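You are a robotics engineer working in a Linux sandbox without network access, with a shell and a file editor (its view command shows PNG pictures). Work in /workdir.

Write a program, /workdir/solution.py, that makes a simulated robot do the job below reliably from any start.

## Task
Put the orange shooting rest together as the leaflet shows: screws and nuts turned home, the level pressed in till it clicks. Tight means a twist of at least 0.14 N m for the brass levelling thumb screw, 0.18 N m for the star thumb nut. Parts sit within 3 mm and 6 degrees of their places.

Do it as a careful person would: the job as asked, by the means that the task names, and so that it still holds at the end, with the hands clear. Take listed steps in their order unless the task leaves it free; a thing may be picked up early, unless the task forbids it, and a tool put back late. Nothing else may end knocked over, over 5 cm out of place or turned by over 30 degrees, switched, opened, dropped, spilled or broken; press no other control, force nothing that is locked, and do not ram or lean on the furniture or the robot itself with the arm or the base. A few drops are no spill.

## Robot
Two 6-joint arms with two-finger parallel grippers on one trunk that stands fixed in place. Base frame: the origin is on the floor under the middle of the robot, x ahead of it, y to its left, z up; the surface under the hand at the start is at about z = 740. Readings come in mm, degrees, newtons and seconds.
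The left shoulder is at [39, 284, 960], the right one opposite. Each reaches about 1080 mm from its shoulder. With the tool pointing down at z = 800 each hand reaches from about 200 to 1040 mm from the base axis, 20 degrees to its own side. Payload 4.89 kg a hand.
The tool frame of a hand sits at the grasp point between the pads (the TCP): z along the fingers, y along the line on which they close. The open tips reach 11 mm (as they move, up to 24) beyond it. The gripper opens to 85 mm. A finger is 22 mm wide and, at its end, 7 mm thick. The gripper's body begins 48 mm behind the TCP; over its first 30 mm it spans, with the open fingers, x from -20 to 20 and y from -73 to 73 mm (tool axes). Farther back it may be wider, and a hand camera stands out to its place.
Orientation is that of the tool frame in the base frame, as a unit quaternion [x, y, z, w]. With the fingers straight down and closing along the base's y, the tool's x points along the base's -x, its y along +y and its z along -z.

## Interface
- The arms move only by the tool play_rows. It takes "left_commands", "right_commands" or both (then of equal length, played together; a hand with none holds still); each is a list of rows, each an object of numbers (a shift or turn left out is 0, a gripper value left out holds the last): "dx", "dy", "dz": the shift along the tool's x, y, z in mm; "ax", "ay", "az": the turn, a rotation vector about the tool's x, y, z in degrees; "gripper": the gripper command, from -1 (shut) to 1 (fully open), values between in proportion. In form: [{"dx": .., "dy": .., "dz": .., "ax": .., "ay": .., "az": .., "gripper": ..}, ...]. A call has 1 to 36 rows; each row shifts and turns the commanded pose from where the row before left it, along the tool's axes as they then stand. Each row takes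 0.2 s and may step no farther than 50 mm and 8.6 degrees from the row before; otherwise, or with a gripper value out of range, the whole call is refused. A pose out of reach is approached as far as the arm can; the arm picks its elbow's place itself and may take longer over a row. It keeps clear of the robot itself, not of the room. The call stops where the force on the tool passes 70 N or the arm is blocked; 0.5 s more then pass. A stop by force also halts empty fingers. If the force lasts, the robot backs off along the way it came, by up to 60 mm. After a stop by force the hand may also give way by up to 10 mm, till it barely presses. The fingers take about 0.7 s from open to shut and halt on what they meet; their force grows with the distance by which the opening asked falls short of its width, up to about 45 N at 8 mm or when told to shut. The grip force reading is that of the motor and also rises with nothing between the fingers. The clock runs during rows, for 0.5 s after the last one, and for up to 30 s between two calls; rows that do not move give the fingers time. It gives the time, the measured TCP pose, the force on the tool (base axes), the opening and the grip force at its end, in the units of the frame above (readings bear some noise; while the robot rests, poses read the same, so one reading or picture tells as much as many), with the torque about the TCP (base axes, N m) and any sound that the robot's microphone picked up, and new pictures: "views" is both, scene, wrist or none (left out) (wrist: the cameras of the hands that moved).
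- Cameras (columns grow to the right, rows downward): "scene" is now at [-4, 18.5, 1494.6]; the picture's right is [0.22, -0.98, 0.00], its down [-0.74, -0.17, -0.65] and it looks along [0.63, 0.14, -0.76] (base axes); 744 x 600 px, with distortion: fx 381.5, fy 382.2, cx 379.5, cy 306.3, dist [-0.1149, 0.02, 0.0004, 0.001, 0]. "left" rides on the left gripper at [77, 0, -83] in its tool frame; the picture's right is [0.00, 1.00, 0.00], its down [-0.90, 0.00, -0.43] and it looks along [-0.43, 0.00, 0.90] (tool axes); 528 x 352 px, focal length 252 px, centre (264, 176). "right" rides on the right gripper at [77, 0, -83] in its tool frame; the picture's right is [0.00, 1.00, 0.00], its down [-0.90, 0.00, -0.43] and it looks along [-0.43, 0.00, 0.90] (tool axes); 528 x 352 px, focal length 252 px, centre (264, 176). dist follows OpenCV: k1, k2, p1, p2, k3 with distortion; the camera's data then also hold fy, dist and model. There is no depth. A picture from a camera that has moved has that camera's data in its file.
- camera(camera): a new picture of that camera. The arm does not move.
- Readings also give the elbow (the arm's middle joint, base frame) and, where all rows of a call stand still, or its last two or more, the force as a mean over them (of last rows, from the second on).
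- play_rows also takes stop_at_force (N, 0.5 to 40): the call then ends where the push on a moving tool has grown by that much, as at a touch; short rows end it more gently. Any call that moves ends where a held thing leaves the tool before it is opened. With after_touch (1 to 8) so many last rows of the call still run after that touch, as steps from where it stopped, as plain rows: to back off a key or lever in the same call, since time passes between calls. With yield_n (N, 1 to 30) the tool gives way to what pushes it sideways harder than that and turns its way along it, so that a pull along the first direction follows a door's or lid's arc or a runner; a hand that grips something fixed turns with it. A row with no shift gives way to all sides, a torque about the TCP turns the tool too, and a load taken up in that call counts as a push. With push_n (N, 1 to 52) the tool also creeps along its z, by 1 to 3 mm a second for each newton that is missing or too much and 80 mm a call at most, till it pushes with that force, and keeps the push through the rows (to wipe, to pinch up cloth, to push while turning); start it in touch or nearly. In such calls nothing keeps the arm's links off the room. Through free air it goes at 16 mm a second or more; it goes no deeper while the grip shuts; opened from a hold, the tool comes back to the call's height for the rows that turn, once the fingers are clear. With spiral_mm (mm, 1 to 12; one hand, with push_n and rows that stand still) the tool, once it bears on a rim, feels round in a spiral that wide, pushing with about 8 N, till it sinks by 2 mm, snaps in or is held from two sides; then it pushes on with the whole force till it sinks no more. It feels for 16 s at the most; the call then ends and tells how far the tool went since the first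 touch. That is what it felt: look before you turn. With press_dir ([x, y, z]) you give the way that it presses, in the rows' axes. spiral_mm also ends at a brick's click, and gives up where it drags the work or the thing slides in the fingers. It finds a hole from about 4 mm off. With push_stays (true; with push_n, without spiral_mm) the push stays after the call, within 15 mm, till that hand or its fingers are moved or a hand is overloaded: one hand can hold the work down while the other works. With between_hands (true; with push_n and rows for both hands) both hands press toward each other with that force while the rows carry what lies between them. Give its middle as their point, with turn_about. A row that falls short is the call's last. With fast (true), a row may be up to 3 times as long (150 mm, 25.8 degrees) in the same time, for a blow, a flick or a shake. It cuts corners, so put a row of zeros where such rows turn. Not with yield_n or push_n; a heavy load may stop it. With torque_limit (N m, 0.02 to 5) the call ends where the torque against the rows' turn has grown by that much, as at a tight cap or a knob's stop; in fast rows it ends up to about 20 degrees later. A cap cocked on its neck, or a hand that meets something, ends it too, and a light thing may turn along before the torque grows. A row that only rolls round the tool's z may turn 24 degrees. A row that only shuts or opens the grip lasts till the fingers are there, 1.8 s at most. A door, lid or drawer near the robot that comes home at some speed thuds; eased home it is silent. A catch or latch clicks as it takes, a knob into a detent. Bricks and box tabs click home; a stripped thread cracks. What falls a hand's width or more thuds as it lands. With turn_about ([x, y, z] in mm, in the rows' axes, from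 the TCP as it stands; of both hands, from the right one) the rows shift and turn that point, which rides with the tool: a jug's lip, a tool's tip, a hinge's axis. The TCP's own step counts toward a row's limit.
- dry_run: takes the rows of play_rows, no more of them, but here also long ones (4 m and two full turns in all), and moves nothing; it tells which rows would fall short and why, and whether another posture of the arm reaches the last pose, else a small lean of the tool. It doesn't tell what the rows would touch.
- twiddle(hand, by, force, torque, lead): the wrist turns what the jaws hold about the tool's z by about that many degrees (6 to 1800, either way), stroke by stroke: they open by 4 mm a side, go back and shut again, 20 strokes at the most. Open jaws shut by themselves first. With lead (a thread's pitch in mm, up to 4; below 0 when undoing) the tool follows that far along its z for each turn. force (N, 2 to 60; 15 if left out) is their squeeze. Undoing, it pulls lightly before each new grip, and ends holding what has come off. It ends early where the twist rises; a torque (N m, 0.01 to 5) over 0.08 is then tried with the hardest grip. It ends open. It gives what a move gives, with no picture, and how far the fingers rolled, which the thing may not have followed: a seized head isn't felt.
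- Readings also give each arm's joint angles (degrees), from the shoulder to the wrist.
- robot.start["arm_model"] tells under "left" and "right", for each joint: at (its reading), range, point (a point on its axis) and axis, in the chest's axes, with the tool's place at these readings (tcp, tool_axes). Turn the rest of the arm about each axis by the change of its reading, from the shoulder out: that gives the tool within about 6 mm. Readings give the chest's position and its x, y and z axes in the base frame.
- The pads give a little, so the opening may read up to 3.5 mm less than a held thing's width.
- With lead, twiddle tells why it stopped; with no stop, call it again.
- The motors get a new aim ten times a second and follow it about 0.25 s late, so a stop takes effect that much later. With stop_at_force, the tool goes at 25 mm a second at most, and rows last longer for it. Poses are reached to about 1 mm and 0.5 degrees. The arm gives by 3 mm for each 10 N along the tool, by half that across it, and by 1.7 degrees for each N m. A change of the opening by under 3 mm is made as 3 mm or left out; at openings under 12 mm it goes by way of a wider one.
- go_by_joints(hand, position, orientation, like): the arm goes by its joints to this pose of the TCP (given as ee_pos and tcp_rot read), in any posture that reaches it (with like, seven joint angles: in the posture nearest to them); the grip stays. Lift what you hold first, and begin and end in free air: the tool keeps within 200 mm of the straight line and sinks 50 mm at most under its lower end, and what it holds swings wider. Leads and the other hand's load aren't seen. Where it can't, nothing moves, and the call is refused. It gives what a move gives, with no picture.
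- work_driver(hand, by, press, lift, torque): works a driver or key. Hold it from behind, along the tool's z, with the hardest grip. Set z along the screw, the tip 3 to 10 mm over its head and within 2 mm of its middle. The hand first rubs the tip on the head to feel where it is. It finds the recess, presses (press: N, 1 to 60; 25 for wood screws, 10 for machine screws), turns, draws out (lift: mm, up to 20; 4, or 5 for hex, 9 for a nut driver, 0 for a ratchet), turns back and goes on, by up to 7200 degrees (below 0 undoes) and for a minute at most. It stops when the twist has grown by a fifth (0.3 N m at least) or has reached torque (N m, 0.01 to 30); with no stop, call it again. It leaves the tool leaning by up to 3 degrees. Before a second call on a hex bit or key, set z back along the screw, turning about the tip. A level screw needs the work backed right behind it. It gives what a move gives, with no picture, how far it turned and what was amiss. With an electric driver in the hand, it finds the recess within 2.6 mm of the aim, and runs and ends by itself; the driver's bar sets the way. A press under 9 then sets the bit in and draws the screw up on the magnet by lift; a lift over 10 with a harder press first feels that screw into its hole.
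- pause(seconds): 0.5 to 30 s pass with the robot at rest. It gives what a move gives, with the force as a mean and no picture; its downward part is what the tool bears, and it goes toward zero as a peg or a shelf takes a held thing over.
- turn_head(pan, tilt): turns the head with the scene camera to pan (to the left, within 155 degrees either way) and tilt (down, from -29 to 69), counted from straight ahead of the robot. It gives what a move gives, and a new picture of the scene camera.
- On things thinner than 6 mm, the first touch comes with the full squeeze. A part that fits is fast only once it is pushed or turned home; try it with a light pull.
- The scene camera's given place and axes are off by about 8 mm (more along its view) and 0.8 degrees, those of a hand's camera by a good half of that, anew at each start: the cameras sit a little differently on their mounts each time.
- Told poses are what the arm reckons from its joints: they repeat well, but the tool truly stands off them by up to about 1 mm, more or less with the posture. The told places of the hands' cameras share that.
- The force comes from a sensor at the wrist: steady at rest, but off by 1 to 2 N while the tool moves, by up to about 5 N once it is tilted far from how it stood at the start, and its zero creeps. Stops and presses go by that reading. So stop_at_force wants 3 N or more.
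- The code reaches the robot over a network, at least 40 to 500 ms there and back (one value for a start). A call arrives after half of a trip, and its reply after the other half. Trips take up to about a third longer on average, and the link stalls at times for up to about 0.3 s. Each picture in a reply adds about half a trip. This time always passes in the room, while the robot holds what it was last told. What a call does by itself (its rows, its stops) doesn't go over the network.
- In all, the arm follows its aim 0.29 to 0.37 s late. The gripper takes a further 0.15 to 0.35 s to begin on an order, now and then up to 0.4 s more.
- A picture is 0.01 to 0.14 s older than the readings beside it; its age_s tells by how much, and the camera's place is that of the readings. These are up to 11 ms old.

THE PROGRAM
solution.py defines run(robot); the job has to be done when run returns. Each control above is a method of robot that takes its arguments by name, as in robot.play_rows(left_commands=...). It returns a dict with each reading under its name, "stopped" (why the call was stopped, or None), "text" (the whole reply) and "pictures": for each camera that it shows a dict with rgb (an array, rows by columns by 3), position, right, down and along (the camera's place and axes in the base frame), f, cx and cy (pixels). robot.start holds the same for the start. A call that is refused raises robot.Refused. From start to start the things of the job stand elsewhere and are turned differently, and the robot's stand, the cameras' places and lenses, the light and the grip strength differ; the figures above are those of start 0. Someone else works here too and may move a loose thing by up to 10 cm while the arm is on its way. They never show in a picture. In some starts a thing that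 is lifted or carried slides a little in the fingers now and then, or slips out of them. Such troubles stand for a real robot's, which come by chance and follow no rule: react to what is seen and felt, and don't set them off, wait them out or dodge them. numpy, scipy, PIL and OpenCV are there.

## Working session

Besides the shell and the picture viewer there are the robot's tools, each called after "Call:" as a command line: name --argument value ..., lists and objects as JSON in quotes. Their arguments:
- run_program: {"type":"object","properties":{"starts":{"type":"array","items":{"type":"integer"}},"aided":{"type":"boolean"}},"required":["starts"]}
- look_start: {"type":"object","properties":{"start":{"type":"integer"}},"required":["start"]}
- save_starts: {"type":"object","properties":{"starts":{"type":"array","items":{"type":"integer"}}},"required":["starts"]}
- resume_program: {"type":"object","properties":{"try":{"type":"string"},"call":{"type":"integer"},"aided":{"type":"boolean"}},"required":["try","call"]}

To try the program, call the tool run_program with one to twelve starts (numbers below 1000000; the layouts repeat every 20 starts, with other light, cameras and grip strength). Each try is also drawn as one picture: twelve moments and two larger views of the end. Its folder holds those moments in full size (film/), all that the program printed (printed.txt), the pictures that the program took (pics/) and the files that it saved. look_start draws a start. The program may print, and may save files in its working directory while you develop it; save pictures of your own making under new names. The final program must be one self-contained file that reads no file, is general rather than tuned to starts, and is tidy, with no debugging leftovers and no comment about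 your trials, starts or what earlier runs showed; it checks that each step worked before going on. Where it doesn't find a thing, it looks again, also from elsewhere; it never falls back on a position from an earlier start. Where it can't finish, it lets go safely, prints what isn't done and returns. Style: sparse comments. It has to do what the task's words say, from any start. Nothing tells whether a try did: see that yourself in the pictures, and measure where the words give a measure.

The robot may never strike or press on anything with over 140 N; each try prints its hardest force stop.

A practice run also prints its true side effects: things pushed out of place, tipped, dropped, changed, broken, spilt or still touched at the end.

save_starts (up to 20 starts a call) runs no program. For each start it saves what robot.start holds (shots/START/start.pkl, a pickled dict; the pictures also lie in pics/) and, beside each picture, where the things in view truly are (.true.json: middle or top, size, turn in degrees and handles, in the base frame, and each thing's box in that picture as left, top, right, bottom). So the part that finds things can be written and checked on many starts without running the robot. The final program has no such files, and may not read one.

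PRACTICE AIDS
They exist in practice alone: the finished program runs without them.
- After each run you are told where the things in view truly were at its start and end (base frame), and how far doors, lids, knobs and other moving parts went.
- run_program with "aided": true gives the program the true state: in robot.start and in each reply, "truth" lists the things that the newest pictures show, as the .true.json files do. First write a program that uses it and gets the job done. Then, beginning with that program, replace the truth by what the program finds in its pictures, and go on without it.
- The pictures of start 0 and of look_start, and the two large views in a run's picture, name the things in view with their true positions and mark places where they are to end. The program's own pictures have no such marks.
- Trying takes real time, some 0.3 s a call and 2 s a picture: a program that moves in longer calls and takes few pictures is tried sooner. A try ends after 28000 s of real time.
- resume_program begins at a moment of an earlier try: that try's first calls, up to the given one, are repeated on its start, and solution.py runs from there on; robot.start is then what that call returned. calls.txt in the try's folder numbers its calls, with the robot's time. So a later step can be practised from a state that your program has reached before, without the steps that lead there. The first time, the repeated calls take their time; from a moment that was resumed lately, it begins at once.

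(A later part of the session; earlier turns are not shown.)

```bash
cd /workdir && cat src/c_vision.py
```

```text
# ---------------------------------------------------------------- pictures

# Mean and spread of log red/green, log blue/green and log brightness, counted from the board's grey.
GREY = ((0, 0, 0.02), (0.02, 0.02, 0.14))
TONES = {
    'board': [GREY, ((0, 0, -0.35), (0.025, 0.03, 0.22))],
    'wood': [((0.24, -0.35, -0.15), (0.03, 0.05, 0.2)), ((0.25, -0.36, -0.55), (0.04, 0.06, 0.3))],
    'orange': [((0.77, -0.54, -0.88), (0.1, 0.17, 0.35))],
    'brass': [((0.3, -1.0, -0.5), (0.1, 0.25, 0.4)), ((0.15, -0.65, 0.3), (0.1, 0.25, 0.3))],
    'steel': [((0, 0.02, -0.3), (0.025, 0.03, 0.4)), ((0.1, -0.12, -0.7), (0.08, 0.13, 0.35)), GREY],
    'black': [((0, 0.02, -1.2), (0.03, 0.04, 0.3)), ((0.2, -0.3, -1.6), (0.13, 0.25, 0.45))],
    'leather': [((0.4, -0.4, -0.89), (0.05, 0.09, 0.28))],
    'white': [((0.02, -0.04, 0.1), (0.02, 0.03, 0.22)), GREY],
    'green': [((-0.18, -1.2, 0.2), (0.05, 0.4, 0.22))],
    'red': [((1.03, -0.07, -1.07), (0.15, 0.07, 0.22))],
    'hole': [((0.08, -0.06, -1.1), (0.1, 0.12, 0.6))],
    None: [((0.15, -0.2, -0.3), (0.2, 0.3, 0.6))],
}
AREA = 0.12
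# What gives a part away from afar: its tones, their height over the table, and the weight of stray edges.
SIGNS = {'ring': (['brass'], [3], 0), 'wheel': (['black', 'steel'], [8], 1), 'pin': (['red'], [9], 0),
         'washer': (['white'], [3], 0.5), 'cradle': (['black'], [20, 38], 0), 'bag': (['leather'], [35], 0),
         'column': (['black'], [22, 54], 0.3), 'screw': (['brass'], [15, 45], 0), 'nut': (['black'], [12, 27], 0),
         'level': (['green', 'black'], [14], 0), 'jaw': (['steel'], [8], 1.5)}


def pose_of(picture):
    u, _, vt = np.linalg.svd(np.c_[picture['right'], picture['down'], picture['along']])
    T = shift(*picture['position'])
    T[:3, :3] = u @ vt
    return T


def sample(image, uv):
    uv = uv.astype(np.float32)
    return cv2.remap(image, uv[..., 0], uv[..., 1], cv2.INTER_LINEAR, borderMode=cv2.BORDER_REPLICATE)


class View:
    """A picture from a hand camera, and what the known things lead one to expect in it."""

    def __init__(self, picture, arm):
        self.arm, self.tool, self.gap, self.told = arm, arm.pose, arm.gap, pose_of(picture)
        self.focal, self.middle = picture['f'], np.array([picture['cx'], picture['cy']])
        self.image = cv2.GaussianBlur(np.sqrt(picture['rgb'].astype(np.float32) / 255 + 0.01), (0, 0), 0.7)
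        self.size = np.array(self.image.shape[1::-1])
        self.likelihoods = {}
        self.place()

    def place(self):
        self.pose = shift(*self.arm.bias) @ self.told @ self.arm.mount
        self.eye, self.back = self.pose[:3, 3], inv(self.pose)

    def project(self, points):
        local = apply(self.back, points)
        depth = np.maximum(local[..., 2], 1)
        return local[..., :2] / depth[..., None] * self.focal + self.middle, depth

    def render(self, solids):
        """The depth and the number of the nearest solid at each pixel."""
        u, v = ((np.arange(0.5, n, 2, dtype=np.float32) - c) / self.focal for n, c in zip(self.size, self.middle))
        depth, index = np.full((len(v), len(u)), 3000, np.float32), np.full((len(v), len(u)), -1, np.int16)
        for i, s in enumerate(solids):
            uv, z = self.project(s.corners)
            least, most = (uv.min(0), uv.max(0) + 2) if z.min() > 1 else ((0, 0), self.size)
            (u0, v0), (u1, v1) = np.clip([least, most], 0, self.size).astype(int) // 2
            if z.max() > 1 and u0 < u1 and v0 < v1:
                n = (s.normals @ self.pose[:3, :3]).astype(np.float32)[..., None, None]
                rate = n[:, 0] * u[u0:u1] + (n[:, 1] * v[v0:v1, None] + n[:, 2] + 1e-7)
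                room = (s.offsets - s.normals @ self.eye).astype(np.float32)
                if room.min() < 0:
                    near = rate / np.where(abs(room) < 1e-3, 1e-3, room)[:, None, None]
                    enter = near[room < 0].min(0)
                    hit = (enter > near[room >= 0].max(0)) & (enter * depth[v0:v1, u0:u1] > 1)
                    depth[v0:v1, u0:u1][hit], index[v0:v1, u0:u1][hit] = 1 / enter[hit], i
        return [a.repeat(2, 0).repeat(2, 1) for a in (depth, index)]

    def expect(self, solids, margin=3):
        """Takes the solids as the background against which a thing is looked for."""
        self.place()
        fingers, body = hand_model(round(self.gap))
        hand = cv2.erode(self.render(moved(fingers + body[:-3], self.tool))[0], np.ones((2 * margin + 1,) * 2))
        depth, index = self.render(solids)
        self.depth = np.minimum(depth, hand)
        self.depth[:3], self.depth[-3:], self.depth[:, :3], self.depth[:, -3:] = 0, 0, 0, 0
        self.behind = np.array([s.tone for s in solids] + ['black', None], object)
        self.index = np.where(hand < depth, len(solids), index).astype(np.int16)
        self.maps = {}
        return self

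    def colour(self):
        """Log red/green, log blue/green and log brightness, counted from the board's grey."""
        logs = 2 * np.log(self.image) - self.arm.grey
        return np.dstack([logs[..., 0] - logs[..., 1], logs[..., 2] - logs[..., 1], logs[..., 1]]).astype(np.float32)

    def grain(self):
        """The strength of edges, times the cosine and sine of twice their direction."""
        dx, dy = (cv2.Sobel(self.image, -1, k, 1 - k, scale=0.125) for k in (1, 0))
        xx, xy, yy = (np.sum(a * b, -1) for a, b in ((dx, dx), (dx, dy), (dy, dy)))
        return np.dstack([xx - yy, 2 * xy]) / (xx + yy + 0.02 ** 2)[..., None]

    def likelihood(self, tone):
        if tone not in self.likelihoods:
            total = 0.03
            for mean, spread in np.float32(TONES[tone]):
                d = cv2.transform(cv2.transform(self.colour, np.c_[np.eye(3), -mean] / spread[:, None]) ** 2, np.ones((1, 3)))
                total = total + cv2.pow(1 + d / 6, -4.5) / np.float32(14 * spread.prod() * len(TONES[tone]))
            self.likelihoods[tone] = total
        return self.likelihoods[tone]

    def evidence(self, tone):
        """For each pixel, from -1 to 1: how much more it looks like this tone than like the background."""
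        if not self.maps:
            self.maps[None] = np.max([self.likelihood(t) * cv2.dilate(np.uint8(self.behind == t)[self.index], np.ones((4, 4)))
                                      for t in set(self.behind)], 0)
        if tone not in self.maps:
            evidence = np.tanh(np.log(self.likelihood(tone) / self.maps[None]) / 3)
            self.maps[tone] = np.minimum(evidence, np.float32(np.where(self.behind == None, 0.25, 1))[self.index])
        return self.maps[tone]

    def sees(self, points):
        uv, depth = self.project(points)
        u, v = np.moveaxis(np.clip(uv + 0.5, 0, self.size - 1).astype(int), -1, 0)
        return depth < self.depth[v, u] + 4

    def outline(self, shape, pose):
        """The edge samples in sight: point, pixel, normal, length in pixels and whether on the silhouette."""
        eye = apply(inv(pose), self.eye)
        rows = shape.edges_from(eye)
        points = apply(pose, rows[:, :3])
        uv = self.project(points)[0]
        along = (self.project(apply(pose, rows[:, :3] + 0.1 * rows[:, 3:6]))[0] - uv) * 10
        ray = eye - rows[:, :3]
        rim = np.sum(ray * rows[:, 6:9], 1) * np.sum(ray * rows[:, 9:12], 1) < 0
        return points, uv, unit(along)[:, ::-1] * (-1, 1), norm(along) * rows[:, 12], rim

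    def match(self, uv, normal, reach):
        """The offset and strength of the best edge within reach along each normal."""
        steps = np.arange(-reach - 1, reach + 1.01, 0.5)
        line = uv[:, None] + normal[:, None] * steps[:, None]
        side = normal[:, None, ::-1] * (-1, 1)
        left, right = sample(self.image, line - side), sample(self.image, line + side)
        profile = (left + right + sample(self.image, line)) / 3
        slope = norm(profile[:, 2:] - profile[:, :-2])
        a, b, c = slope[:, :-2], slope[:, 1:-1], slope[:, 2:]
        strength = b ** 2 / (b ** 2 + 0.022 ** 2 + 0.5 * norm(left - right)[:, 2:-2] ** 2) * ((b > a) & (b >= c))
        best = np.argmax(strength * b ** 0.25 * np.exp(-1.45 * (steps[2:-2] / reach) ** 2), 1)
        a, b, c, strength = (k[np.arange(len(uv)), best] for k in (a, b, c, strength))
        return steps[2:-2][best] + 0.25 * (a - c) / np.minimum(a - 2 * b + c, -1e-6) * (strength > 0), strength

    def residuals(self, shape, pose, reach):
        """For each edge sample: its point, the pixels it moves per mm, its offset and its weight."""
        points, uv, normal, length, _ = self.outline(shape, pose)
        seen = self.sees(points)
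        if not seen.any():
            return np.zeros((0, 3)), np.zeros((0, 3)), np.zeros(0), np.zeros(0)
        points, uv, normal, length = points[seen], uv[seen], normal[seen], length[seen]
        offset, strength = self.match(uv, normal, reach)
        depth = (points - self.eye) @ self.pose[:3, 2]
        rate = np.c_[normal * self.focal, -np.sum(normal * (uv - self.middle), 1)] / depth[:, None]
        return points, rate @ self.pose[:3, :3].T, offset, strength * np.minimum(length / 4, 1)

    def surface(self, shape, pose):
        """The surface samples that face the camera: point, pixel, area in pixels and tone."""
        rows, tones = shape.skin
        eye = apply(inv(pose), self.eye)
        facing = np.sum(unit(eye - rows[:, :3]) * rows[:, 3:6], 1)
        keep = np.nonzero((facing > 0.15) & (tones != None))[0]
        keep = keep[~shape.hides(rows[keep, :3], eye)]
        points = apply(pose, rows[keep, :3])
        uv, depth = self.project(points)
        return points, uv, rows[keep, 6] * facing[keep] * (self.focal / depth) ** 2, tones[keep]

    def support(self, shape, pose):
        """The evidence for the shape at this pose, and the most that there could be in sight."""
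        points, uv, normal, length, rim = self.outline(shape, pose)
        length = length * self.sees(points)
        if length.sum() < 5:
            return 0.0, 0.0
        offset, strength = self.match(uv, normal, 2)
        doubt = np.where(rim, 0.35, 0.2)
        found, most = length @ (strength * np.exp(-offset ** 2 / 2) - doubt), length @ (1 - doubt)
        points, uv, area, tones = self.surface(shape, pose)
        area = area * self.sees(points) * AREA * norm(apply(pose, shape.centre) - self.eye) / self.focal
        for tone in set(tones):
            evidence = sample(self.evidence(tone), uv[None, tones == tone])[0]
            found, most = found + area[tones == tone] @ evidence, most + area[tones == tone] @ abs(evidence)
        mask = np.zeros(self.depth.shape, np.uint8)
        for solid in shape.solids:
            cv2.fillConvexPoly(mask, cv2.convexHull(np.int32(self.project(apply(pose, solid.corners))[0] + 0.5)), 1)
        around = cv2.dilate(mask, np.ones((11, 11))) > cv2.dilate(mask, np.ones((5, 5)))
        spill = np.max([self.evidence(t)[around] for t in set(tones)] + [np.zeros(around.sum())], 0) ** 2
        return found - 0.3 * spill.sum(), most


def twist_rows(points, rate, frame):
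    """How each edge sample moves when its body is shifted along, and turned about, the frame's axes."""
    return np.c_[rate @ frame[:3, :3], np.radians(np.cross(points - frame[:3, 3], rate)) @ frame[:3, :3]]


def stepped(frame, x):
    return frame @ shift(*x[:3]) @ turn(x[3:6])


def solve(rows, offset, weight, reach, spread, drift):
    """A robust least-squares step, with a prior that pulls back what has drifted."""
    step, prior = np.zeros(len(spread)), 0.5 / np.asarray(spread, float) ** 2
    for _ in range(6):
        w = weight / (1 + ((offset - rows @ step) / (0.3 * reach)) ** 2)
        step = np.linalg.solve(rows.T @ (rows * w[:, None]) + np.diag(prior), rows.T @ (w * offset) - prior * drift)
    return step


def refine(shape, pose, views, spread=(5, 5, 5, 8, 8, 8), frame=None, reaches=(5, 4, 3, 2, 2)):
    """Fits the shape's edges to the pictures; `spread` is how freely it may shift and turn in the frame."""
    frame = shift(*apply(pose, shape.centre)) if frame is None else frame
    local, x = inv(frame) @ pose, np.zeros(6)
    for reach in reaches:
        points, rate, offset, weight = map(np.concatenate, zip(*[v.residuals(shape, pose, reach) for v in views]))
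        x += solve(twist_rows(points, rate, placed(frame, apply(frame, x[:3]))), offset, weight, reach, spread, x)
        pose = stepped(frame, x) @ local
    return pose


def calibrate(arms, views, bench):
    """Fits the cameras' mounts, the arms' offsets and the bench's pose to pictures from many sides."""
    spread = [20, 20, 5, 0.01, 0.01, 3] + [3, 3, 5, 0.5, 0.5, 0.5, 0.3, 0.3, 0.3] * 2
    x = np.zeros(len(spread))
    for reach in (14, 12, 10, 7, 5, 4, 3, 2, 2, 2):
        blocks = []
        for view, shape in itertools.product(views, (TRIPOD, HOLDERS)):
            view.place()
            points, rate, offset, weight = view.residuals(shape, stepped(bench, x), reach)
            own = np.c_[-twist_rows(points, rate, view.pose), -rate]
            rows = np.hstack([twist_rows(points, rate, stepped(bench, x))] + [own * (arm is view.arm) for arm in arms])
            blocks.append((rows, offset, weight * 60 / (60 + weight.sum())))
        x += solve(*map(np.concatenate, zip(*blocks)), reach, spread, x)
        for arm, own in zip(arms, x[6:].reshape(2, 9)):
            arm.mount, arm.bias = stepped(np.eye(4), own), own[6:].copy()
    return stepped(bench, x)


def support(shape, pose, views):
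    found, most = np.sum([v.support(shape, pose) for v in views], 0)
    return found, found / max(most, 60)


def sweep(shape, poses, offsets, views, cell):
    """The rough evidence for the shape at each pose, shifted by each offset."""
    centre = apply(poses[0], shape.centre)
    scores = np.zeros((len(poses), len(offsets)), np.float32)
    for view in views:
        middle, depth = view.project(centre)
        pixels = cell * view.focal / depth
        moves = np.rint((view.project(centre + offsets)[0] - middle) / pixels).astype(int)
        reach = abs(moves).max()
        half = int(1.6 * shape.radius / cell) + reach + 3
        grid = middle + pixels * np.moveaxis(np.mgrid[-half:half + 1, -half:half + 1], 0, -1)[..., ::-1]
        free = (view.depth > depth - 0.6 * shape.radius).astype(np.float32)
        tones = list(set(shape.skin[1]) - {None})
        layers = [view.grain[..., 0], view.grain[..., 1], 1] + [view.evidence(t) for t in tones]
        layers = [sample(cv2.GaussianBlur(free * a, (0, 0), 0.6 * pixels), grid) for a in layers]
        windows = sliding_window_view(np.array(layers), (2 * reach + 1,) * 2, (1, 2))
        for i, pose in enumerate(poses):
            _, edge_uv, n, length, rim = view.outline(shape, pose)
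            _, uv, area, tone = view.surface(shape, pose)
            length = length * np.where(rim, 1, 0.6) * max(1, pixels / 2)
            weights = np.r_[length * (n[:, 0] ** 2 - n[:, 1] ** 2), length * 2 * n[:, 0] * n[:, 1], -0.1 * length,
                            area * AREA * depth / view.focal]
            layer = np.r_[np.repeat([0, 1, 2], len(n)), [3 + tones.index(t) for t in tone]].astype(int)
            at = np.rint((np.vstack([edge_uv] * 3 + [uv]) - middle) / pixels).astype(int) + half - reach
            u, v = np.clip(at, 0, windows.shape[1] - 1).T
            plane = np.tensordot(weights.astype(np.float32), windows[layer, v, u], 1)
            scores[i] += plane[moves[:, 1] + reach, moves[:, 0] + reach]
    return scores


def best_fit(shape, poses, views, **options):
    """Refines each pose; gives the best one, its evidence and its quality."""
    fitted = [refine(shape, pose, views, **options) for pose in poses]
    return max(((pose, *support(shape, pose, views)) for pose in fitted), key=lambda fit: fit[1])


def leaders(poses, offsets, scores, count):
    return [shift(*offsets[scores[i].argmax()]) @ poses[i] for i in np.argsort(-scores.max(1))[:count]]


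@functools.cache
def attitudes(kind, wobbling):
    """The ways in which a part may lie, spaced closely enough for a sweep."""
    step = 15 if kind.shape.radius < 60 else 10
    tilts = [np.eye(4)]
    for tilt in range(14, kind.wobble + 7, 14) if wobbling else ():
        tilts += [turn((np.cos(a), np.sin(a), 0), tilt) for a in np.radians(range(0, 360, 60 if tilt < 20 else 45))]
    found = np.zeros((0, 4, 4))
    for rest in kind.rests:
        for tilt, yaw in itertools.product(tilts if rest is kind.rests[0] else tilts[:1], range(0, 360, step)):
            T = turn(Z, yaw) @ tilt @ rest
            if np.einsum('aij,bij->ab', found, T @ kind.symmetry).max(initial=0) < 2 + 2 * np.cos(np.radians(0.6 * step)):
                found = np.concatenate([found, [T]])
    return found


def recognise(kind, views, centre, span, world, thorough=True):
    """Looks for a part that lies in any way near a point."""
    shape = kind.rough
    cell = max(2.0, shape.radius / 16, min(norm(v.eye - centre) for v in views) / 140)
    poses = np.array([shift(*centre) @ T @ shift(*-shape.centre) for T in attitudes(kind, thorough)])
    steps = np.arange(-round(span / cell), round(span / cell) + 1) * cell
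    low = world.bench[2, 3] + TABLE - centre[2]
    heights = np.arange(low + 1, low + shape.radius + 32, cell)
    offsets = np.array(list(itertools.product(steps, steps, heights)))
    scores = sweep(shape, poses, offsets, views, cell)
    corners = carried(poses, shape.corners[::1 + len(shape.corners) // 60])
    floor = np.array([(corners[..., 2] - world.floor(corners + (x, y, 0))).min(1) for x in steps for y in steps])
    hover = (floor.T[:, :, None] + heights).reshape(len(poses), -1)
    scores -= abs(scores).max() * (np.clip(-hover / cell - 1.5, 0, 3) * 0.1 + np.clip(hover / cell - 1.5, 0, 3) * 0.03)
    pose = best_fit(kind.shape, leaders(poses, offsets, scores, 6), views)[0]
    middle = shift(*apply(pose, shape.centre))
    nudges = [np.eye(4)] + [turn(axis, a) for axis in (X, Y, Z) for a in (-7, 7) if thorough]
    poses = np.array([middle @ T @ inv(middle) @ pose for T in nudges])
    offsets = np.array(list(itertools.product((-cell, 0, cell), repeat=3)))
    return best_fit(kind.shape, [pose] + leaders(poses, offsets, sweep(shape, poses, offsets, views, cell), 3), views)


def candidates(kind, views, world, count):
    """The likeliest places on the table for a part of this kind."""
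    step, (tones, heights, edges) = 4, SIGNS[kind.name]
    grid = apply(world.bench, np.moveaxis(np.mgrid[-420:200:step, -490:560:step, :len(heights)], 0, -1))
    grid[..., 2] = world.floor(grid) + heights
    total, weight = 0, 0.2
    for view in views:
        plain = np.uint8([t in ('board', 'wood') for t in view.behind])[view.index]
        plain = cv2.erode(plain * (cv2.morphologyEx(view.index, cv2.MORPH_GRADIENT, np.ones((3, 3))) == 0), np.ones((3, 3)))
        novel = np.max([view.evidence(t) for t in tones], 0).clip(0) + edges * plain * norm(view.grain) ** 2
        uv, depth = view.project(grid)
        seen = view.sees(grid) * (300 / np.maximum(depth, 200)) ** 2
        total = total + seen * np.sqrt(0.05 + sample(novel, uv.reshape(len(uv), -1, 2)).reshape(seen.shape))
        weight = weight + seen
    heat = ndimage.gaussian_filter((total / weight) ** 2, np.array([1, 1, 0]) * min(kind.shape.radius / 3.5, 20) / step)
    peaks = heat == ndimage.maximum_filter(heat, 5)
    return grid[peaks][np.argsort(-heat[peaks])[:count]]


def showing(views, point, count):
    """The views that show a point best, from different sides."""
    around = point + 12 * np.array([Z, X + Z, Z - X, Y + Z, Z - Y])
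    worth = {v: v.sees(around).mean() ** 2 / norm(v.eye - point) for v in views}
    chosen = []
    for _ in range(count):
        apart = {v: min([angle(v.eye - point, c.eye - point) for c in chosen] + [30]) for v in views}
        best = max(views, key=lambda v: worth[v] * apart[v])
        if worth[best] * apart[best] > 0.005:
            chosen.append(best)
    return chosen


def spot_tripod(picture):
    """The rough pose of the bench in a scene picture, and how well its orange tripod matches."""
    step, top = 4, 752
    grid = np.mgrid[300:1200:step, -600:600:step, top + 25:top + 26].transpose(1, 2, 3, 0)[:, :, 0]
    local = apply(inv(pose_of(picture)), grid)
    lens = np.array([[picture['f'], 0, picture['cx']], [0, picture.get('fy', picture['f']), picture['cy']], [0, 0, 1]])
    uv = cv2.projectPoints(local.reshape(-1, 3), np.zeros(3), np.zeros(3), lens, np.array(picture.get('dist', [0.0] * 5)))[0]
    logs = np.log(cv2.GaussianBlur(picture['rgb'].astype(np.float32), (0, 0), 0.8) + 8)
    red = logs[..., 0] - logs[..., 1]
    orange = sample(np.clip((red - np.median(red) - 0.3) / 0.2, 0, 1), uv.reshape(*grid.shape[:2], 2))
    plan, found = np.mgrid[-160:161:step, -160:161:step, 18:19].reshape(3, -1).T, []
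    for yaw in range(-60, 60, 3):
        pattern = np.float32(TRIPOD.distance(apply(turn(Z, -yaw), plan)) < 2).reshape(81, 81)
        match = cv2.filter2D(orange, -1, (pattern * 1.3 - 0.3) / pattern.sum())
        found.append((placed(turn(Z, yaw), (*grid.reshape(-1, 3)[match.argmax(), :2], top)), match.max()))
    return max(found, key=lambda f: f[1])
```

```bash
cd /workdir && cat src/d_arm.py src/e_plan.py
```

```text
# ---------------------------------------------------------------- the arms

class Trouble(Exception):
    """A step didn't work out and has to be tried again."""


class Arm:
    """One arm with its gripper and camera."""

    UPPER, FORE, OFFSET, WRIST, TOOL = 425.0, 392.0, 134.0, 100.0, 242.0
    LOW, HIGH = np.array([-100, -60, 16, -10, 22, -171]), np.array([100, 100, 146, 215, 158, 171])

    def __init__(self, robot, name, world):
        self.robot, self.name, self.world = robot, name, world
        self.side = 1 if name == 'left' else -1
        self.base = np.add(robot.start['chest position'], robot.start['arm_model'][name]['point'][0])
        self.mount, self.bias, self.grey = np.eye(4), np.zeros(3), np.zeros(3)
        self.held, self.hold, self.grip = None, None, None
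        self.note(robot.start)
        self.aim = self.pose
        self.home = self.forward(np.array([[-32, -8, 108, 100, 90, -20]]))[0][0]

    def note(self, reply):
        self.reply = reply
        self.pose = shift(*self.bias + reply[self.name + '_ee_pos'])
        self.pose[:3, :3] = Rotation.from_quat(reply[self.name + '_tcp_rot']).as_matrix()
        self.gap = reply[self.name + '_finger_gap']
        self.force = np.array(reply[self.name + '_wrist_force'])
        self.joints = np.delete(reply[self.name + '_joint angles'], 2)
        return reply

    def forward(self, joints):
        """Tool poses, and points along the links, for rows of joint angles."""
        q = np.radians(joints).T[..., None]
        heading, pitch, lean = -self.side * q[0], q[1] + q[2] - q[3], self.side * (q[4] - np.pi / 2)
        u, v = np.cos(heading) * X + np.sin(heading) * Y, np.cos(heading) * Y - np.sin(heading) * X
        elbow = self.base + self.UPPER * (np.sin(q[1]) * u + np.cos(q[1]) * Z)
        end = elbow + self.FORE * (np.sin(q[1] + q[2]) * u + np.cos(q[1] + q[2]) * Z)
        bend = end - self.side * self.OFFSET * v
        out = np.cos(pitch) * u - np.sin(pitch) * Z
        wrist = bend + self.WRIST * out
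        z = np.sin(lean) * v - np.cos(lean) * np.cross(out, v)
        x = -np.cos(q[5]) * out + self.side * np.sin(q[5]) * np.cross(z, out)
        poses = np.tile(np.eye(4), (len(joints), 1, 1))
        poses[:, :3] = np.stack([x, np.cross(z, x), z, wrist + self.TOOL * z], -1)
        links = [elbow + k * (end - elbow) for k in (0, 0.25, 0.5, 0.75, 1)] + [(end + bend) / 2, bend, wrist]
        return poses, np.stack(links, 1)

    def inverse(self, poses):
        """Joint angles in the elbow-up posture, and by how many degrees they keep within their ranges."""
        x, z = poses[:, :3, 0], poses[:, :3, 2]
        wrist = poses[:, :3, 3] - self.TOOL * z - self.base
        heading = np.arctan2(wrist[:, 1], wrist[:, 0]) + self.side * np.arcsin(
            self.OFFSET / np.maximum(norm(wrist[:, :2]), self.OFFSET))
        u = np.cos(heading)[:, None] * X + np.sin(heading)[:, None] * Y
        v = np.cross(Z, u)
        out = unit(np.cross(z, v))
        bend = wrist - self.WRIST * out
        r, h = np.sum(bend * u, 1), bend[:, 2]
        elbow = np.arccos(np.clip((r * r + h * h - self.UPPER ** 2 - self.FORE ** 2) / (2 * self.UPPER * self.FORE), -1, 1))
        shoulder = np.arctan2(r, h) - np.arctan2(self.FORE * np.sin(elbow), self.UPPER + self.FORE * np.cos(elbow))
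        pitch = np.arctan2(-out[:, 2], np.sum(out * u, 1))
        lean = np.arcsin(np.clip(np.sum(z * v, 1), -1, 1))
        roll = np.arctan2(self.side * np.sum(x * np.cross(z, out), 1), -np.sum(x * out, 1))
        joints = np.degrees(np.stack([-self.side * heading, shoulder, elbow, shoulder + elbow - pitch,
                                      np.pi / 2 + self.side * lean, roll], 1))
        return joints, np.minimum(joints - self.LOW, self.HIGH - joints).min(1)

    def room(self, poses, gap, solids, within=12.0, load=None):
        """The least clearance of hand, links and load at each pose."""
        points, needs = hand_points(round(gap))
        if load is not None:
            points, needs = np.vstack([points, load]), np.r_[needs, np.zeros(len(load))]
        room = (clearance(carried(poses, points), solids, within + 4) - needs).min(1)
        links = self.forward(self.inverse(poses)[0])[1]
        return np.minimum(np.minimum(room, clearance(links, solids, within + 68).min(1) - 68), within)

    def route(self, goal):
        """Poses that lead to the goal clear of all that is known, or None."""
        solids, load = self.world.solids([self.held]), None
        if self.held:
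            load = apply(self.hold, self.held.kind.points)
        ends = np.array([self.pose, goal])
        allowed = np.minimum(self.room(ends, self.gap, solids, 15, load) - 1, 14)
        top = max(self.pose[2, 3], goal[2, 3])
        for rise, back in ((None, 0), (0, 0), (40, 0), (90, 0), (150, 0), (40, 70), (90, 70), (150, 70), (150, 150), (220, 150)):
            stops = list(ends)
            if rise is not None:
                stops[1:1] = [shift(*unit((self.base - T[:3, 3]) * (1, 1, 0)) * back) @ shift(z=top + rise - T[2, 3]) @ T
                              for T in ends]
            path = self.through(np.array(stops))
            if path is not None:
                away = norm(path[:, None, :3, 3] - ends[:, :3, 3])
                if (self.room(path, self.gap, solids, 15, load) >= np.minimum((allowed + 0.15 * away).min(1), 14)).all():
                    return path
        return None

    def through(self, stops):
        """Closely spaced poses along straight lines in joint space."""
        joints, margin = self.inverse(stops)
        if (margin[1:] < 0).any():
            return None
        errors = np.array([inv(a) @ b for a, b in zip(self.forward(joints)[0], stops)])
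        path = []
        for i in range(len(stops) - 1):
            line = self.forward(np.linspace(joints[i], joints[i + 1], 12))[0]
            length = norm(np.diff(line[:, :3, 3], axis=0)).max() * 11
            turned = max(norm(rotvec(inv(a) @ b)) for a, b in zip(line, line[1:])) * 11
            count = int(np.ceil(max(length / 20, turned / 4)))
            if count:
                path += list(self.forward(np.linspace(joints[i], joints[i + 1], count + 1)[1:])[0][:-1]) + [stops[i + 1]]
        return np.array(path or [stops[-1]])

    def rows(self, poses):
        rows = []
        for a, b in zip([self.aim] + list(poses), poses):
            step = inv(a) @ b
            rows.append(dict(zip(('dx', 'dy', 'dz', 'ax', 'ay', 'az'), map(float, (*step[:3, 3], *rotvec(step))))))
        return rows

    def play(self, rows, **options):
        """Plays rows and keeps track of the commanded pose that the next ones count from."""
        self.note(self.robot.play_rows(**{self.name + '_commands': rows}, **options))
        for row in rows:
            step = [row.get(k, 0) for k in ('dx', 'dy', 'dz', 'ax', 'ay', 'az')]
            self.aim = self.aim @ shift(*step[:3]) @ turn(step[3:])
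        lag = inv(self.aim) @ self.pose
        trust = 1 if self.reply['stopped'] or 'push_n' in options or norm(lag[:3, 3]) > 15 else 0.3
        self.aim = self.aim @ shift(*lag[:3, 3] * trust) @ turn(rotvec(lag) * trust)
        return self.reply

    def travel(self, goal):
        """Goes to a pose through free air."""
        for _ in range(4):
            path = self.route(goal)
            if path is None:
                raise Trouble('no clear way for the %s arm' % self.name)
            path = list(path[::-2][::-1])
            while path and not self.play(self.rows(path[:36]))['stopped']:
                path = path[36:]
            if norm(self.pose[:3, 3] - goal[:3, 3]) < 4 and norm(rotvec(inv(self.pose) @ goal)) < 2:
                return
            if self.reply['stopped']:
                break
        raise Trouble('the %s arm did not arrive: %s' % (self.name, self.reply['stopped']))

    def line(self, goal, step=15.0, **options):
        """Goes straight to a pose nearby; tells whether the move was stopped."""
        way, twist = goal[:3, 3] - self.aim[:3, 3], rotvec(inv(self.aim) @ goal)
        count = int(np.clip(np.ceil(max(norm(way) / step, norm(twist) / 5)), 1, 36))
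        poses = [shift(*way * k) @ self.aim @ turn(twist * k) for k in np.arange(1, count + 1) / count]
        return self.play(self.rows(poses), **options)['stopped']

    def settle(self, goal):
        for _ in range(3):
            self.line(goal)
            if norm(self.pose[:3, 3] - goal[:3, 3]) < 0.35:
                break

    def feel(self, way, steps, force=4.0):
        """Goes on along a direction by these steps, until it touches something; tells whether it did."""
        for first in range(0, len(steps), 36):
            poses = [shift(*way * d) @ self.aim for d in np.cumsum(steps[first:first + 36])]
            if self.play(self.rows(poses), stop_at_force=force)['stopped']:
                return True
        return False

    def look(self):
        return View(self.robot.camera(camera=self.name)['pictures'][self.name], self)

    def open(self, gap):
        self.play([{'gripper': float(np.clip(2 * gap / OPEN - 1, -1, 1))}])

    def park(self):
        if norm(self.pose[:3, 3] - self.home[:3, 3]) > 10:
            self.travel(self.home)

    def viewpoints(self, target, distance, subject=None):
        """Clear tool poses that point the camera at the target, with their pitch, azimuth and blocked share."""
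        grid = np.array(list(itertools.product((10, 25, 40, 52), range(-180, 180, 20))), float)
        poses = np.array([shift(*target) @ turn(Z, azimuth) @ turn(Y, -pitch) @ DOWN @ turn(Z, 90) @ shift(z=-distance)
                          @ turn(X, -5) @ inv(CAMERA) for pitch, azimuth in grid])
        good = self.inverse(poses)[1] > 3
        if good.any():
            good[good] = self.room(poses[good], self.gap, self.world.solids(), 16) > 15
        others = Shape([s for s in self.world.solids([subject]) if s.least[2] < target[2] + distance
                        and (s.normals @ target > s.offsets).any()])
        marks = target + 10 * np.array([Z, X + Z, Z - X, Y + Z, Z - Y])
        blocked = np.array([others.hides(marks, (T @ CAMERA)[:3, 3]).mean() for T in poses[good]])
        return poses[good], *grid[good].T, blocked

    def view(self, target, distance, pitch, azimuth):
        """Takes a picture of the target from about this side."""
        poses, pitches, azimuths, _ = self.viewpoints(target, distance)
        return self.visit(poses, abs(pitches - pitch) / 10 + abs((azimuths - azimuth + 180) % 360 - 180) / 30)

    def view_anew(self, target, distance, earlier, subject=None):
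        """Takes a picture of the target from a side that the earlier views don't cover."""
        for farther in (0, 50, 110):
            poses, pitches, _, blocked = self.viewpoints(target, distance + farther, subject)
            if len(poses) > 3:
                break
        if not len(poses):
            return None
        apart = [angle((poses @ CAMERA)[:, :3, 3] - target, v.eye - target) for v in earlier] or [42 - abs(pitches - 25)]
        effort = abs(self.inverse(poses)[0] - self.joints).max(1)
        return self.visit(poses, effort / 12 + 60 * blocked - np.minimum(np.min(apart, 0), 42))

    def visit(self, poses, costs):
        for pose in poses[np.argsort(costs)[:4]]:
            try:
                self.travel(pose)
                return self.look()
            except Trouble:
                continue
        return None


# ---------------------------------------------------------------- planning the grips

BACK = 45.0
BLOCKED = 25.0


def lift_height(part, pose, world, room):
    """How far the part has to rise from a pose to have this much room all round."""
    solids, points = world.solids([part]), apply(pose, part.kind.points)
    heights = np.arange(0, 130, 1.0 if room < 1 else 4.0)
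    clear = clearance(points + heights[:, None, None] * Z, solids, room + 1).min(1) >= room
    return heights[np.argmax(clear)] if clear.any() else 60.0


def sweep_poses(tools, rise, turning):
    """The poses that the tool passes on its way in and out."""
    poses = [tools, tools @ shift(z=-18), tools @ shift(z=-BACK), shift(z=rise / 2) @ tools, shift(z=rise) @ tools]
    return poses, [tools @ turn(Z, a) for a in range(20, 360, 20) if turning]


def hand_room(arm, tools, grip, rise, turning, solids):
    way, round_ = sweep_poses(tools, rise, turning)
    return np.min([arm.room(tools, grip.width, solids, 6)]
                  + [arm.room(poses, grip.opening, solids, 6) for poses in way + round_], 0)


def grip_costs(arm, part, pose, world, wanted=None, turning=False):
    """For each grip of the part at this pose, its cost and the tool pose that goes with it."""
    kind, rise = part.kind, lift_height(part, pose, world, 8)
    fast = world.solids([p for p in world.parts if p is part or not p.seat])
    loose = [s for p in world.parts if p is not part and not p.seat for s in p.solids]
    tools = pose @ kind.symmetry[:, None] @ np.array([g.pose for g in kind.grips])
    tilt = angle(tools[..., :3, 2], -Z)
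    costs = np.where((tilt < 67) & (True if wanted is None else wanted),
                     [g.cost for g in kind.grips] + (tilt / 40) ** 2 + 6 * tools[..., 2, 1] ** 2, np.inf)
    live = np.isfinite(costs)
    margin = np.min([arm.inverse(poses)[1] for poses in sweep_poses(tools[live], rise, False)[0]], 0)
    roll = abs(arm.inverse(tools[live])[0][:, 5])
    costs[live] += np.where(margin > 0, np.maximum(0, 1 - margin / 15) ** 2 * 3 + (roll / 170) ** 2, np.inf)
    best, chosen = np.full(len(kind.grips), np.inf), tools[0].copy()
    widths = np.array([g.width for g in kind.grips])
    while True:
        spin, least = costs.argmin(0), costs.min(0)
        pending = least < best - 0.3
        if not pending.any():
            return best, chosen
        for width in set(widths[pending]):
            g = np.nonzero(pending & (widths == width))[0]
            trial, grip, cost = tools[spin[g], g], kind.grips[g[0]], least[g]
            cost[arm.room(trial, width, fast, 2) < 0.7] = np.inf
            for solids, price in ((fast, np.inf), (loose, BLOCKED)):
                live = np.isfinite(cost)
                if live.any() and solids:
                    room = hand_room(arm, trial[live], grip, rise, turning, solids)
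                    cost[live] += np.where(room < (0.7 if solids is fast else 2), price, np.maximum(0, 4 - room) / 4)
            better = cost < best[g]
            best[g[better]], chosen[g[better]] = cost[better], trial[better]
            costs[spin[g], g] = np.inf


def free_spots(part, world, wishes):
    """Clear places on the table or board, the nearest one to each wish."""
    spots = apply(world.bench, np.mgrid[-380:101:20, -420:421:20, :1].reshape(3, -1).T)
    spots = spots[norm(spots[:, :2] - [(0, 0)]) > 400]
    spots[:, 2] = world.floor(spots)
    ring = level(circle(part.kind.shape.radius + 14, sides=8), 0)
    even = np.ptp(world.floor(spots[:, None] + ring), axis=1) < 1
    things = [s for s in world.solids([part]) if s.most[2] > world.bench[2, 3] + 5 or s.least[2] > world.bench[2, 3] + TABLE - 3
              and s.radius < 200]
    room = np.min([clearance(spots + (0, 0, z), things, 200) for z in (5, 18, 30, 50)], 0) - part.kind.shape.radius
    works = apply(world.bench, [(*foot, 0) for foot in FEET] + [(0, 0, 0)])
    room = np.minimum(room, norm((spots[:, None] - works)[..., :2]).min(1) - 85 - part.kind.shape.radius)
    cramped = np.where(even & (room > 12), 5 * np.maximum(0, 50 - room), np.inf)
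    return spots[sorted({np.argmin(cramped + norm((spots - wish)[:, :2])) for wish in wishes})]


def resting(kind, attitude, spot):
    pose = shift(*spot) @ attitude @ shift(*-kind.shape.centre)
    return shift(z=spot[2] - apply(pose, kind.shape.corners)[:, 2].min()) @ pose


def stopovers(part, world, goal):
    """Places where the part can be set down for a new grip, each with its price."""
    kind, places = part.kind, []
    for point in STANDS.get(part.name, []):
        for s in kind.symmetry[:1]:
            pose = world.bench @ shift(*point) @ s
            above = apply(shift(z=6) @ pose, kind.points)
            if clearance(above, [s for p in world.parts if p is not part for s in p.solids], 5).min() > 2:
                places.append((pose, 0))
    middle = np.array([min(world.bench[0, 3] - 230, 520), 0, 0])
    for spot in free_spots(part, world, [part.centre, middle, (middle + goal[:3, 3]) / 2]):
        for k in LAYS.get(part.name, []):
            rest = kind.rests[k]
            yaws = range(0, 360 if k else max(360 // len(kind.symmetry), 45), 45)
            places += [(resting(kind, turn(Z, yaw) @ rest, spot), 2 + 2 * bool(k)) for yaw in yaws]
    return places


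def plan(arms, part, goals, world, wanted=None, turning=False):
    """The next move toward one of the goals: arm, grip, both tool poses, and the part's place after it."""
    def costs(pose, wanted=None, turning=False):
        return [np.array(k) for k in zip(*[grip_costs(arm, part, pose, world, wanted, turning) for arm in arms])]

    def hop(a, b):
        return (a[0] + b[0]).min() + 5

    start, ends = costs(part.pose), [costs(goal, wanted, turning) for goal in goals]
    ways = [(hop(start, end), end, goal) for end, goal in zip(ends, goals)]
    if min(way[0] for way in ways) > 14:
        stops = []
        for pose, price in stopovers(part, world, goals[0]):
            if price and ways and min(way[0] for way in ways) < 22:
                break
            stop = costs(pose)
            stops.append((stop, pose, price, price + min(hop(stop, end) for end in ends)))
            ways.append((hop(start, stop) + stops[-1][3], stop, pose))
        ways += [(hop(start, a) + price + hop(a, b) + onward, a, pose)
                 for a, pose, price, _ in stops for b, _, _, onward in stops if b is not a]
    total, end, place = min(ways, key=lambda way: way[0])
    if not np.isfinite(total):
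        raise Trouble('no way to bring the %s there' % part.name)
    a, g = np.unravel_index(np.argmin(start[0] + end[0]), end[0].shape)
    return arms[a], part.kind.grips[g], start[1][a, g], end[1][a, g], place
```

```bash
cd /workdir && cat dev/data.py dev/t1.py dev/t8.py dev/t4.py dev/p1.py dev/e6.py dev/mont.py; ls runs runs/009_start0 2>/dev/null | head -60
```

```text
import os; os.environ['OMP_NUM_THREADS']=os.environ['OPENBLAS_NUM_THREADS']='1'
import pickle,glob,time,sys
exec(''.join(open('/workdir/src/%s.py'%n).read() for n in('a_geom','b_models','c_vision')))
cv2.setNumThreads(1); np.set_printoptions(precision=2,suppress=True,linewidth=170)
STARTS=[0,1,4,5,6,7,9,10,14,15,17,18]
NAME=dict(screw='levelling',level='spirit',ring='ring',wheel='wheel',column='column',cradle='cradle',jaw='jaw',washer='washer',nut=' nut',bag='bag',pin='pin')
def kind_of(n): return ([k for k,w in NAME.items() if w in n]+['other'])[0]
class A:
    def __init__(s,n): s.name=n; s.mount=np.eye(4); s.bias=np.zeros(3)
def load(st,cal=True):
    d=pickle.load(open(glob.glob('/workdir/runs/00[89]_start%d/data.pkl'%st)[0],'rb'))
    arms={n:A(n) for n in('left','right')}; W=World(); W.set_bench(d['bench'])
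    if cal:
        c=pickle.load(open('/workdir/dev/cal.pkl','rb'))[st]
        for n in arms: arms[n].mount=c[n][0]; arms[n].bench=c[n][1]; arms[n].bias=c[n][3]; arms[n].grey=np.log((np.exp(c[n][2])-1)/255+.01)
        W.set_bench(c['left'][1])
    vs=[]
    for v in d['views']:
        if v['tag']=='scene': continue
        a=arms[v['arm']]; a.pose=v['pose']; a.gap=v['gap']
        w=View(v['pic'],a); w.tag=v['tag']; w.rgb=v['pic']['rgb']; vs.append(w)
    return d,W,arms,vs
def overlay(v,items,k=2,box=None,centre=None):
    im=cv2.resize((255*(v.rgb[:,:,::-1]/255.)**.8).astype(np.uint8),None,fx=k,fy=k,interpolation=cv2.INTER_CUBIC)
    for sh,T in items:
        P,uv=v.outline(sh,T)[:2]
        for p,s in zip((uv+.5)*k-.5,v.sees(P)):
            if 0<p[0]<im.shape[1] and 0<p[1]<im.shape[0]: cv2.circle(im,(int(round(p[0])),int(round(p[1]))),1,(0,255,0) if s else (255,0,255),-1)
    if box: im=cv2.getRectSubPix(im,box,tuple(map(float,v.project(np.array(centre,float))[0]*k)))
    return np.ascontiguousarray(im[::-1,::-1])
def sheet(ims,cols,out='/workdir/pics/a.png'):
    ims=list(ims)
    while len(ims)%cols: ims.append(ims[0]*0)
    cv2.imwrite(out,np.vstack([np.hstack(ims[i:i+cols]) for i in range(0,len(ims),cols)]))
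from data import *
out={}
for st in STARTS:
    d,W,arms,vs=load(st,False); out[st]={}; t=time.time()
    cv=[v.expect([],16) for v in vs if v.tag in('cal','survey')]
    B=calibrate(list(arms.values()),cv,W.bench@shift(3,-4,0)); e=inv(W.bench)@B; W.set_bench(B)
    print(st,e[:3,3],rotvec(e)[2].round(2),*[np.r_[a.mount[:3,3],rotvec(a.mount),a.bias] for a in arms.values()],'%.1f'%(time.time()-t))
    for n,a in arms.items():
        cols=[np.median(np.log(v.rgb[v.expect(W.fixed).behind[v.index]=='board']+1.),0) for v in cv if v.arm is a and v.tag=='cal']
        out[st][n]=(a.mount,B,np.median(cols,0),a.bias)
pickle.dump(out,open('cal.pkl','wb'))
from data import *
fits=pickle.load(open('fits.pkl','rb'))
for st in map(int,sys.argv[1:]) if len(sys.argv)>1 else STARTS:
    d,W,arms,vs=load(st); t0=time.time()
    V=[v for v in vs if v.tag=='survey']+[[v for v in vs if v.tag=='cal' and v.arm is a][0] for a in arms.values()]
    line=''
    for name in 'ring wheel pin washer cradle bag column screw nut level jaw'.split():
        for v in V: v.expect(W.solids())
        k=KINDS[name]; parts=[p for p in W.parts if p.name==name]; line+=' %s:'%name
        tr=np.array([t['centre'] for t in d['truth'] if kind_of(t['name'])==name]); found=[]
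        for c in [apply(W.bench,p) for p in STORES.get(name,[])]+list(candidates(k,V,W,len(parts)+4)):
            vv=showing(V,c,3)
            if not vv: line+=' none'; continue
            T,e,q=recognise(k,vv,c,max(12,k.shape.radius/3),W,name in('jaw','cradle'))
            ce=apply(T,k.shape.centre); err=norm(tr-apply(T,(k.shape.corners.min(0)+k.shape.corners.max(0))/2)).min()-14*(name=="wheel")
            if any(norm(apply(f[1],k.shape.centre)-ce)<18 for f in found if f[0]>q-.1): continue
            found.append((q,T))
            line+=' %s%.2f%s'%('' if err<6 else '(',q,'' if err<6 else '@%d)'%err)
            if sum(f[0]>0.48 for f in found)>=len(parts): break
        found.sort(key=lambda f:-f[0])
        for p,(q,T) in zip(parts,found): p.put(T)
    print(st,line,'%.0fs'%(time.time()-t0))
from data import *
res={}
for st in map(int,sys.argv[2:]) if len(sys.argv)>2 else STARTS:
    d,W,arms,vs=load(st); ims=[]
    for t in d['truth']:
        key=(t['name'],tuple(t['centre'])); V=[v for v in vs if v.tag==key]
        if not V: continue
        k=KINDS[kind_of(t['name'])]
        if sys.argv[1]!='all' and k.name not in sys.argv[1]: continue
        t0=time.time(); W.set_bench(V[0].arm.bench)
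        for v in V: v.expect(W.fixed)
        c=np.array(t['centre'])+np.random.default_rng(1).uniform(-5,5,3)
        T,e,q=recognise(k,V,c,12,W)
        ce=apply(T,k.shape.centre)-t['centre']; tilt=angle(T[:3,2],Z)
        P=apply(T,k.shape.corners); hov=(P[:,2]-W.floor(P)).min()
        print(st,'%-7s'%k.name,'e %5.0f q %.2f'%(e,q),ce.round(1),'tilt %.0f/%d'%(tilt,t['tilt']),'yaw %.0f/%d'%(np.degrees(np.arctan2(T[1,0],T[0,0])),t['yaw']),'hov %.1f'%hov,'%.1fs'%(time.time()-t0))
        res[st,key]=T
        s=min(3,280/(k.shape.radius*2*1.5))
        ims+=[overlay(v,[(k.shape,T)],s,(260,220),apply(T,k.shape.centre)) for v in V[:2]]
    if ims: sheet(ims,6,'/workdir/pics/r%d.png'%st)
try: old=pickle.load(open('fits.pkl','rb'))
except Exception: old={}
old.update(res); pickle.dump(old,open('fits.pkl','wb'))
from data import *
exec(''.join(open('/workdir/src/%s.py'%n).read() for n in('d_arm','e_plan')))
fits=pickle.load(open('fits.pkl','rb'))
class R: pass
for k in KINDS.values(): print(k.name,len(k.grips),'/',len(k.holds),end='; ')
print()
for st in map(int,sys.argv[1:]):
    r=R(); r.start=pickle.load(open('../shots/%d/start.pkl'%st,'rb'))
    W=World(); W.set_bench(pickle.load(open('cal.pkl','rb'))[st]['left'][1]); B=W.bench
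    arms=[Arm(r,n,W) for n in('left','right')]
    for p in W.parts:
        for (s,key),T in list(fits.items()):
            if s==st and kind_of(key[0])==p.name: p.put(T); del fits[s,key]; break
        if p.pose is None: p.put(B@shift(*STANDS[p.name][sum(q.pose is not None and q.name==p.name for q in W.parts)]))
    C=B@shift(z=87)
    seats=[B@shift(x,y,4) for x,y in FEET]+[B@shift(-75,0,38),B@shift(z=57),B@shift(z=60),B@shift(z=23.5),C]
    seats+=[C@shift(0,68*k,38)@turn(Z,-90*k) for k in(1,-1)]+[C@shift(0,68*k,47) for k in(1,-1)]+[C@shift(0,68*k,44.4) for k in(1,-1)]+[C@shift(z=38)@turn(Z,90),C@shift(75.4,0,37.8)]
    for p,goal in zip(W.parts,seats):
        if os.environ.get('K',p.name)!=p.name: p.put(goal); p.seat=True; continue
        t=time.time(); line='%d %-7s'%(st,p.name); turning=p.name in('screw','nut')
        for i in range(4):
            try: a,g,t0,t1,pl=plan(arms,p,[goal],W,np.array([g.lean==0 and g.point[2]>20 for g in p.kind.grips]) if turning else None,turning)
            except Trouble as e:
                line+=str(e)
                for pose in p.pose,goal:
                    for a in arms:
                        c,_=grip_costs(a,p,pose,W); line+='\n   '+str((a.name,(inv(B)@pose)[:3,2:].T.round(1).tolist(),[(g.lean,g.cost,float(round(x,1))) for g,x in zip(p.kind.grips,c) if x<99]))
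                break
            line+=' | %s w%.0f lean %d tilt %.0f>%.0f'%(a.name[0],g.width,g.lean,angle(t0[:3,2],-Z),angle(t1[:3,2],-Z))
            bl=[q.name for q in W.parts if q is not p and not q.seat and min(hand_room(a,t0[None],g,40,False,q.solids),hand_room(a,t1[None],g,40,turning and pl is goal,q.solids))<2]
            if bl: line+=' BLOCK '+str(bl)
            p.put(pl)
            if pl is goal: break
            line+=' at %s'%(inv(B)@pl)[:3,3].round()
        p.put(goal); p.seat=True
        print(line,'%.1fs'%(time.time()-t))
import pickle,os,time
def run(robot):
    log=open('log.txt','w',buffering=1)
    W=World(); arms={n:Arm(robot,n,W) for n in('left','right')}
    a=arms['left']
    tr={}
    def upd(r):
        for t in r.get('truth') or []: tr[t['name'],tuple(t['centre'])]=t
    upd(robot.start)
    ring=[t for t in tr.values() if 'ring' in t['name']][0]['centre']
    W.set_bench(shift(ring[0]+45,ring[1]-215,752))
    blocks=[]
    for t in tr.values():
        c=np.array(t['centre']); r=max(t['size'][:2])/2
        W.fixed.append(rod(r,740,t['foot_top_z'][1],None,*c[:2]))
    for b in arms.values(): b.park()
    out=[]
    r=robot.camera(camera='scene'); upd(r); out.append(dict(tag='scene',pic=r['pictures']['scene']))
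    def snap(a,tag,T):
        try: a.travel(T)
        except Trouble as e: print(tag,e,a.inverse(T[None]),file=log); return
        r=robot.camera(camera=a.name); upd(r)
        out.append(dict(tag=tag,arm=a.name,pic=r['pictures'][a.name],pose=a.pose,gap=a.gap))
    def want(a,tag,t,d,p0,a0):
        P,p,az,bl=a.viewpoints(apply(W.bench,t),d)
        if not len(P): print('none',tag,t,file=log); return
        i=np.argmin(abs(p-p0)/10+abs((az-a0+180)%360-180)/30); print(a.name,tag,t,p[i],az[i],file=log); snap(a,tag,P[i])
    done=set()
    for a in arms.values():
        s=a.side
        for d,p0,a0 in ((300,25,0),(230,40,-60*s),(230,25,-140*s),(230,40,40*s),(230,10,100*s)): want(a,'cal',(-15,0,35),d,p0,a0)
        for t,a0 in (((-200,110*s,0),0),((-200,350*s,0),20*s),((20,340*s,0),-20*s),((0,140*s,0),-40*s)): want(a,'survey',t,330,15,a0)
        for k,t in list(tr.items()):
            c=np.array(t['centre']); nm=t['name']
            if k in done or (c[1]-W.bench[1,3])*s<0: continue
            if any(w in nm for w in('ring','wheel','pin','washer')) and (ring[0]+ring[1])%100>30: continue
            if any(w in nm for w in('base','board','leaflet')): continue
            done.add(k)
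            W.fixed,keep=[f for f in W.fixed if not(f.tone is None and norm(f.centre[:2]-c[:2])<1)],W.fixed
            d=150+max(0,max(t['size'])-50)*0.65
            P,p,az,bl=a.viewpoints(c,d); W.fixed=keep
            if len(P): ok=a.room(P,85,keep,16)>12; P,p,az,bl=P[ok],p[ok],az[ok],bl[ok]
            if not len(P): print('none',nm,file=log); continue
            dirs=(P@CAMERA)[:,:3,2]; got=[]
            for n in range(3):
                far=abs(a.inverse(P)[0]-a.joints).max(1)
                spread=np.min([angle(dirs,g) for g in got],0) if got else -abs(p-25)
                i=np.argmax(np.minimum(spread,42)-far/12-60*bl); got.append(dirs[i]); snap(a,k,P[i])
        a.park()
    pickle.dump(dict(views=out,truth=list(tr.values()),bench=W.bench),open('data.pkl','wb'))
import sys,pickle,cv2,numpy as np
def L(p):
    if p.endswith('.pkl'): return np.ascontiguousarray(pickle.load(open(p,'rb'))['rgb'][:,:,::-1])
    return cv2.imread(p)
def mont(paths,out,cols=3,k=1.0,crop=None,flip=True):
    ims=[]
    for p in paths:
        im=L(p) if isinstance(p,str) else p
        if crop: im=im[crop[1]:crop[3],crop[0]:crop[2]]
        if flip: im=im[::-1,::-1]
        im=cv2.resize(im,None,fx=k,fy=k,interpolation=cv2.INTER_CUBIC if k>1 else cv2.INTER_AREA)
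        if isinstance(p,str): cv2.putText(im,p.split('/')[-1][:-4],(3,14),0,0.5,(0,255,255),1)
        ims.append(im)
    H=max(i.shape[0] for i in ims);W=max(i.shape[1] for i in ims)
    ims=[cv2.copyMakeBorder(i,0,H-i.shape[0],0,W-i.shape[1],0) for i in ims]
    while len(ims)%cols: ims.append(ims[0]*0)
    cv2.imwrite(out,np.vstack([np.hstack(ims[i:i+cols]) for i in range(0,len(ims),cols)]))
if __name__=='__main__':
    cols=int(sys.argv[1]);k=float(sys.argv[2]);crop=eval(sys.argv[3])
    mont(sys.argv[4:],'/workdir/pics/a.png',cols,k,crop)
runs:
002_start1
003_start1
004_start1
005_start1
006_start3
007_start1
008_start0
008_start17
008_start4
008_start7
009_start1
009_start10
009_start14
009_start15
009_start18
009_start5
009_start6
009_start9
```

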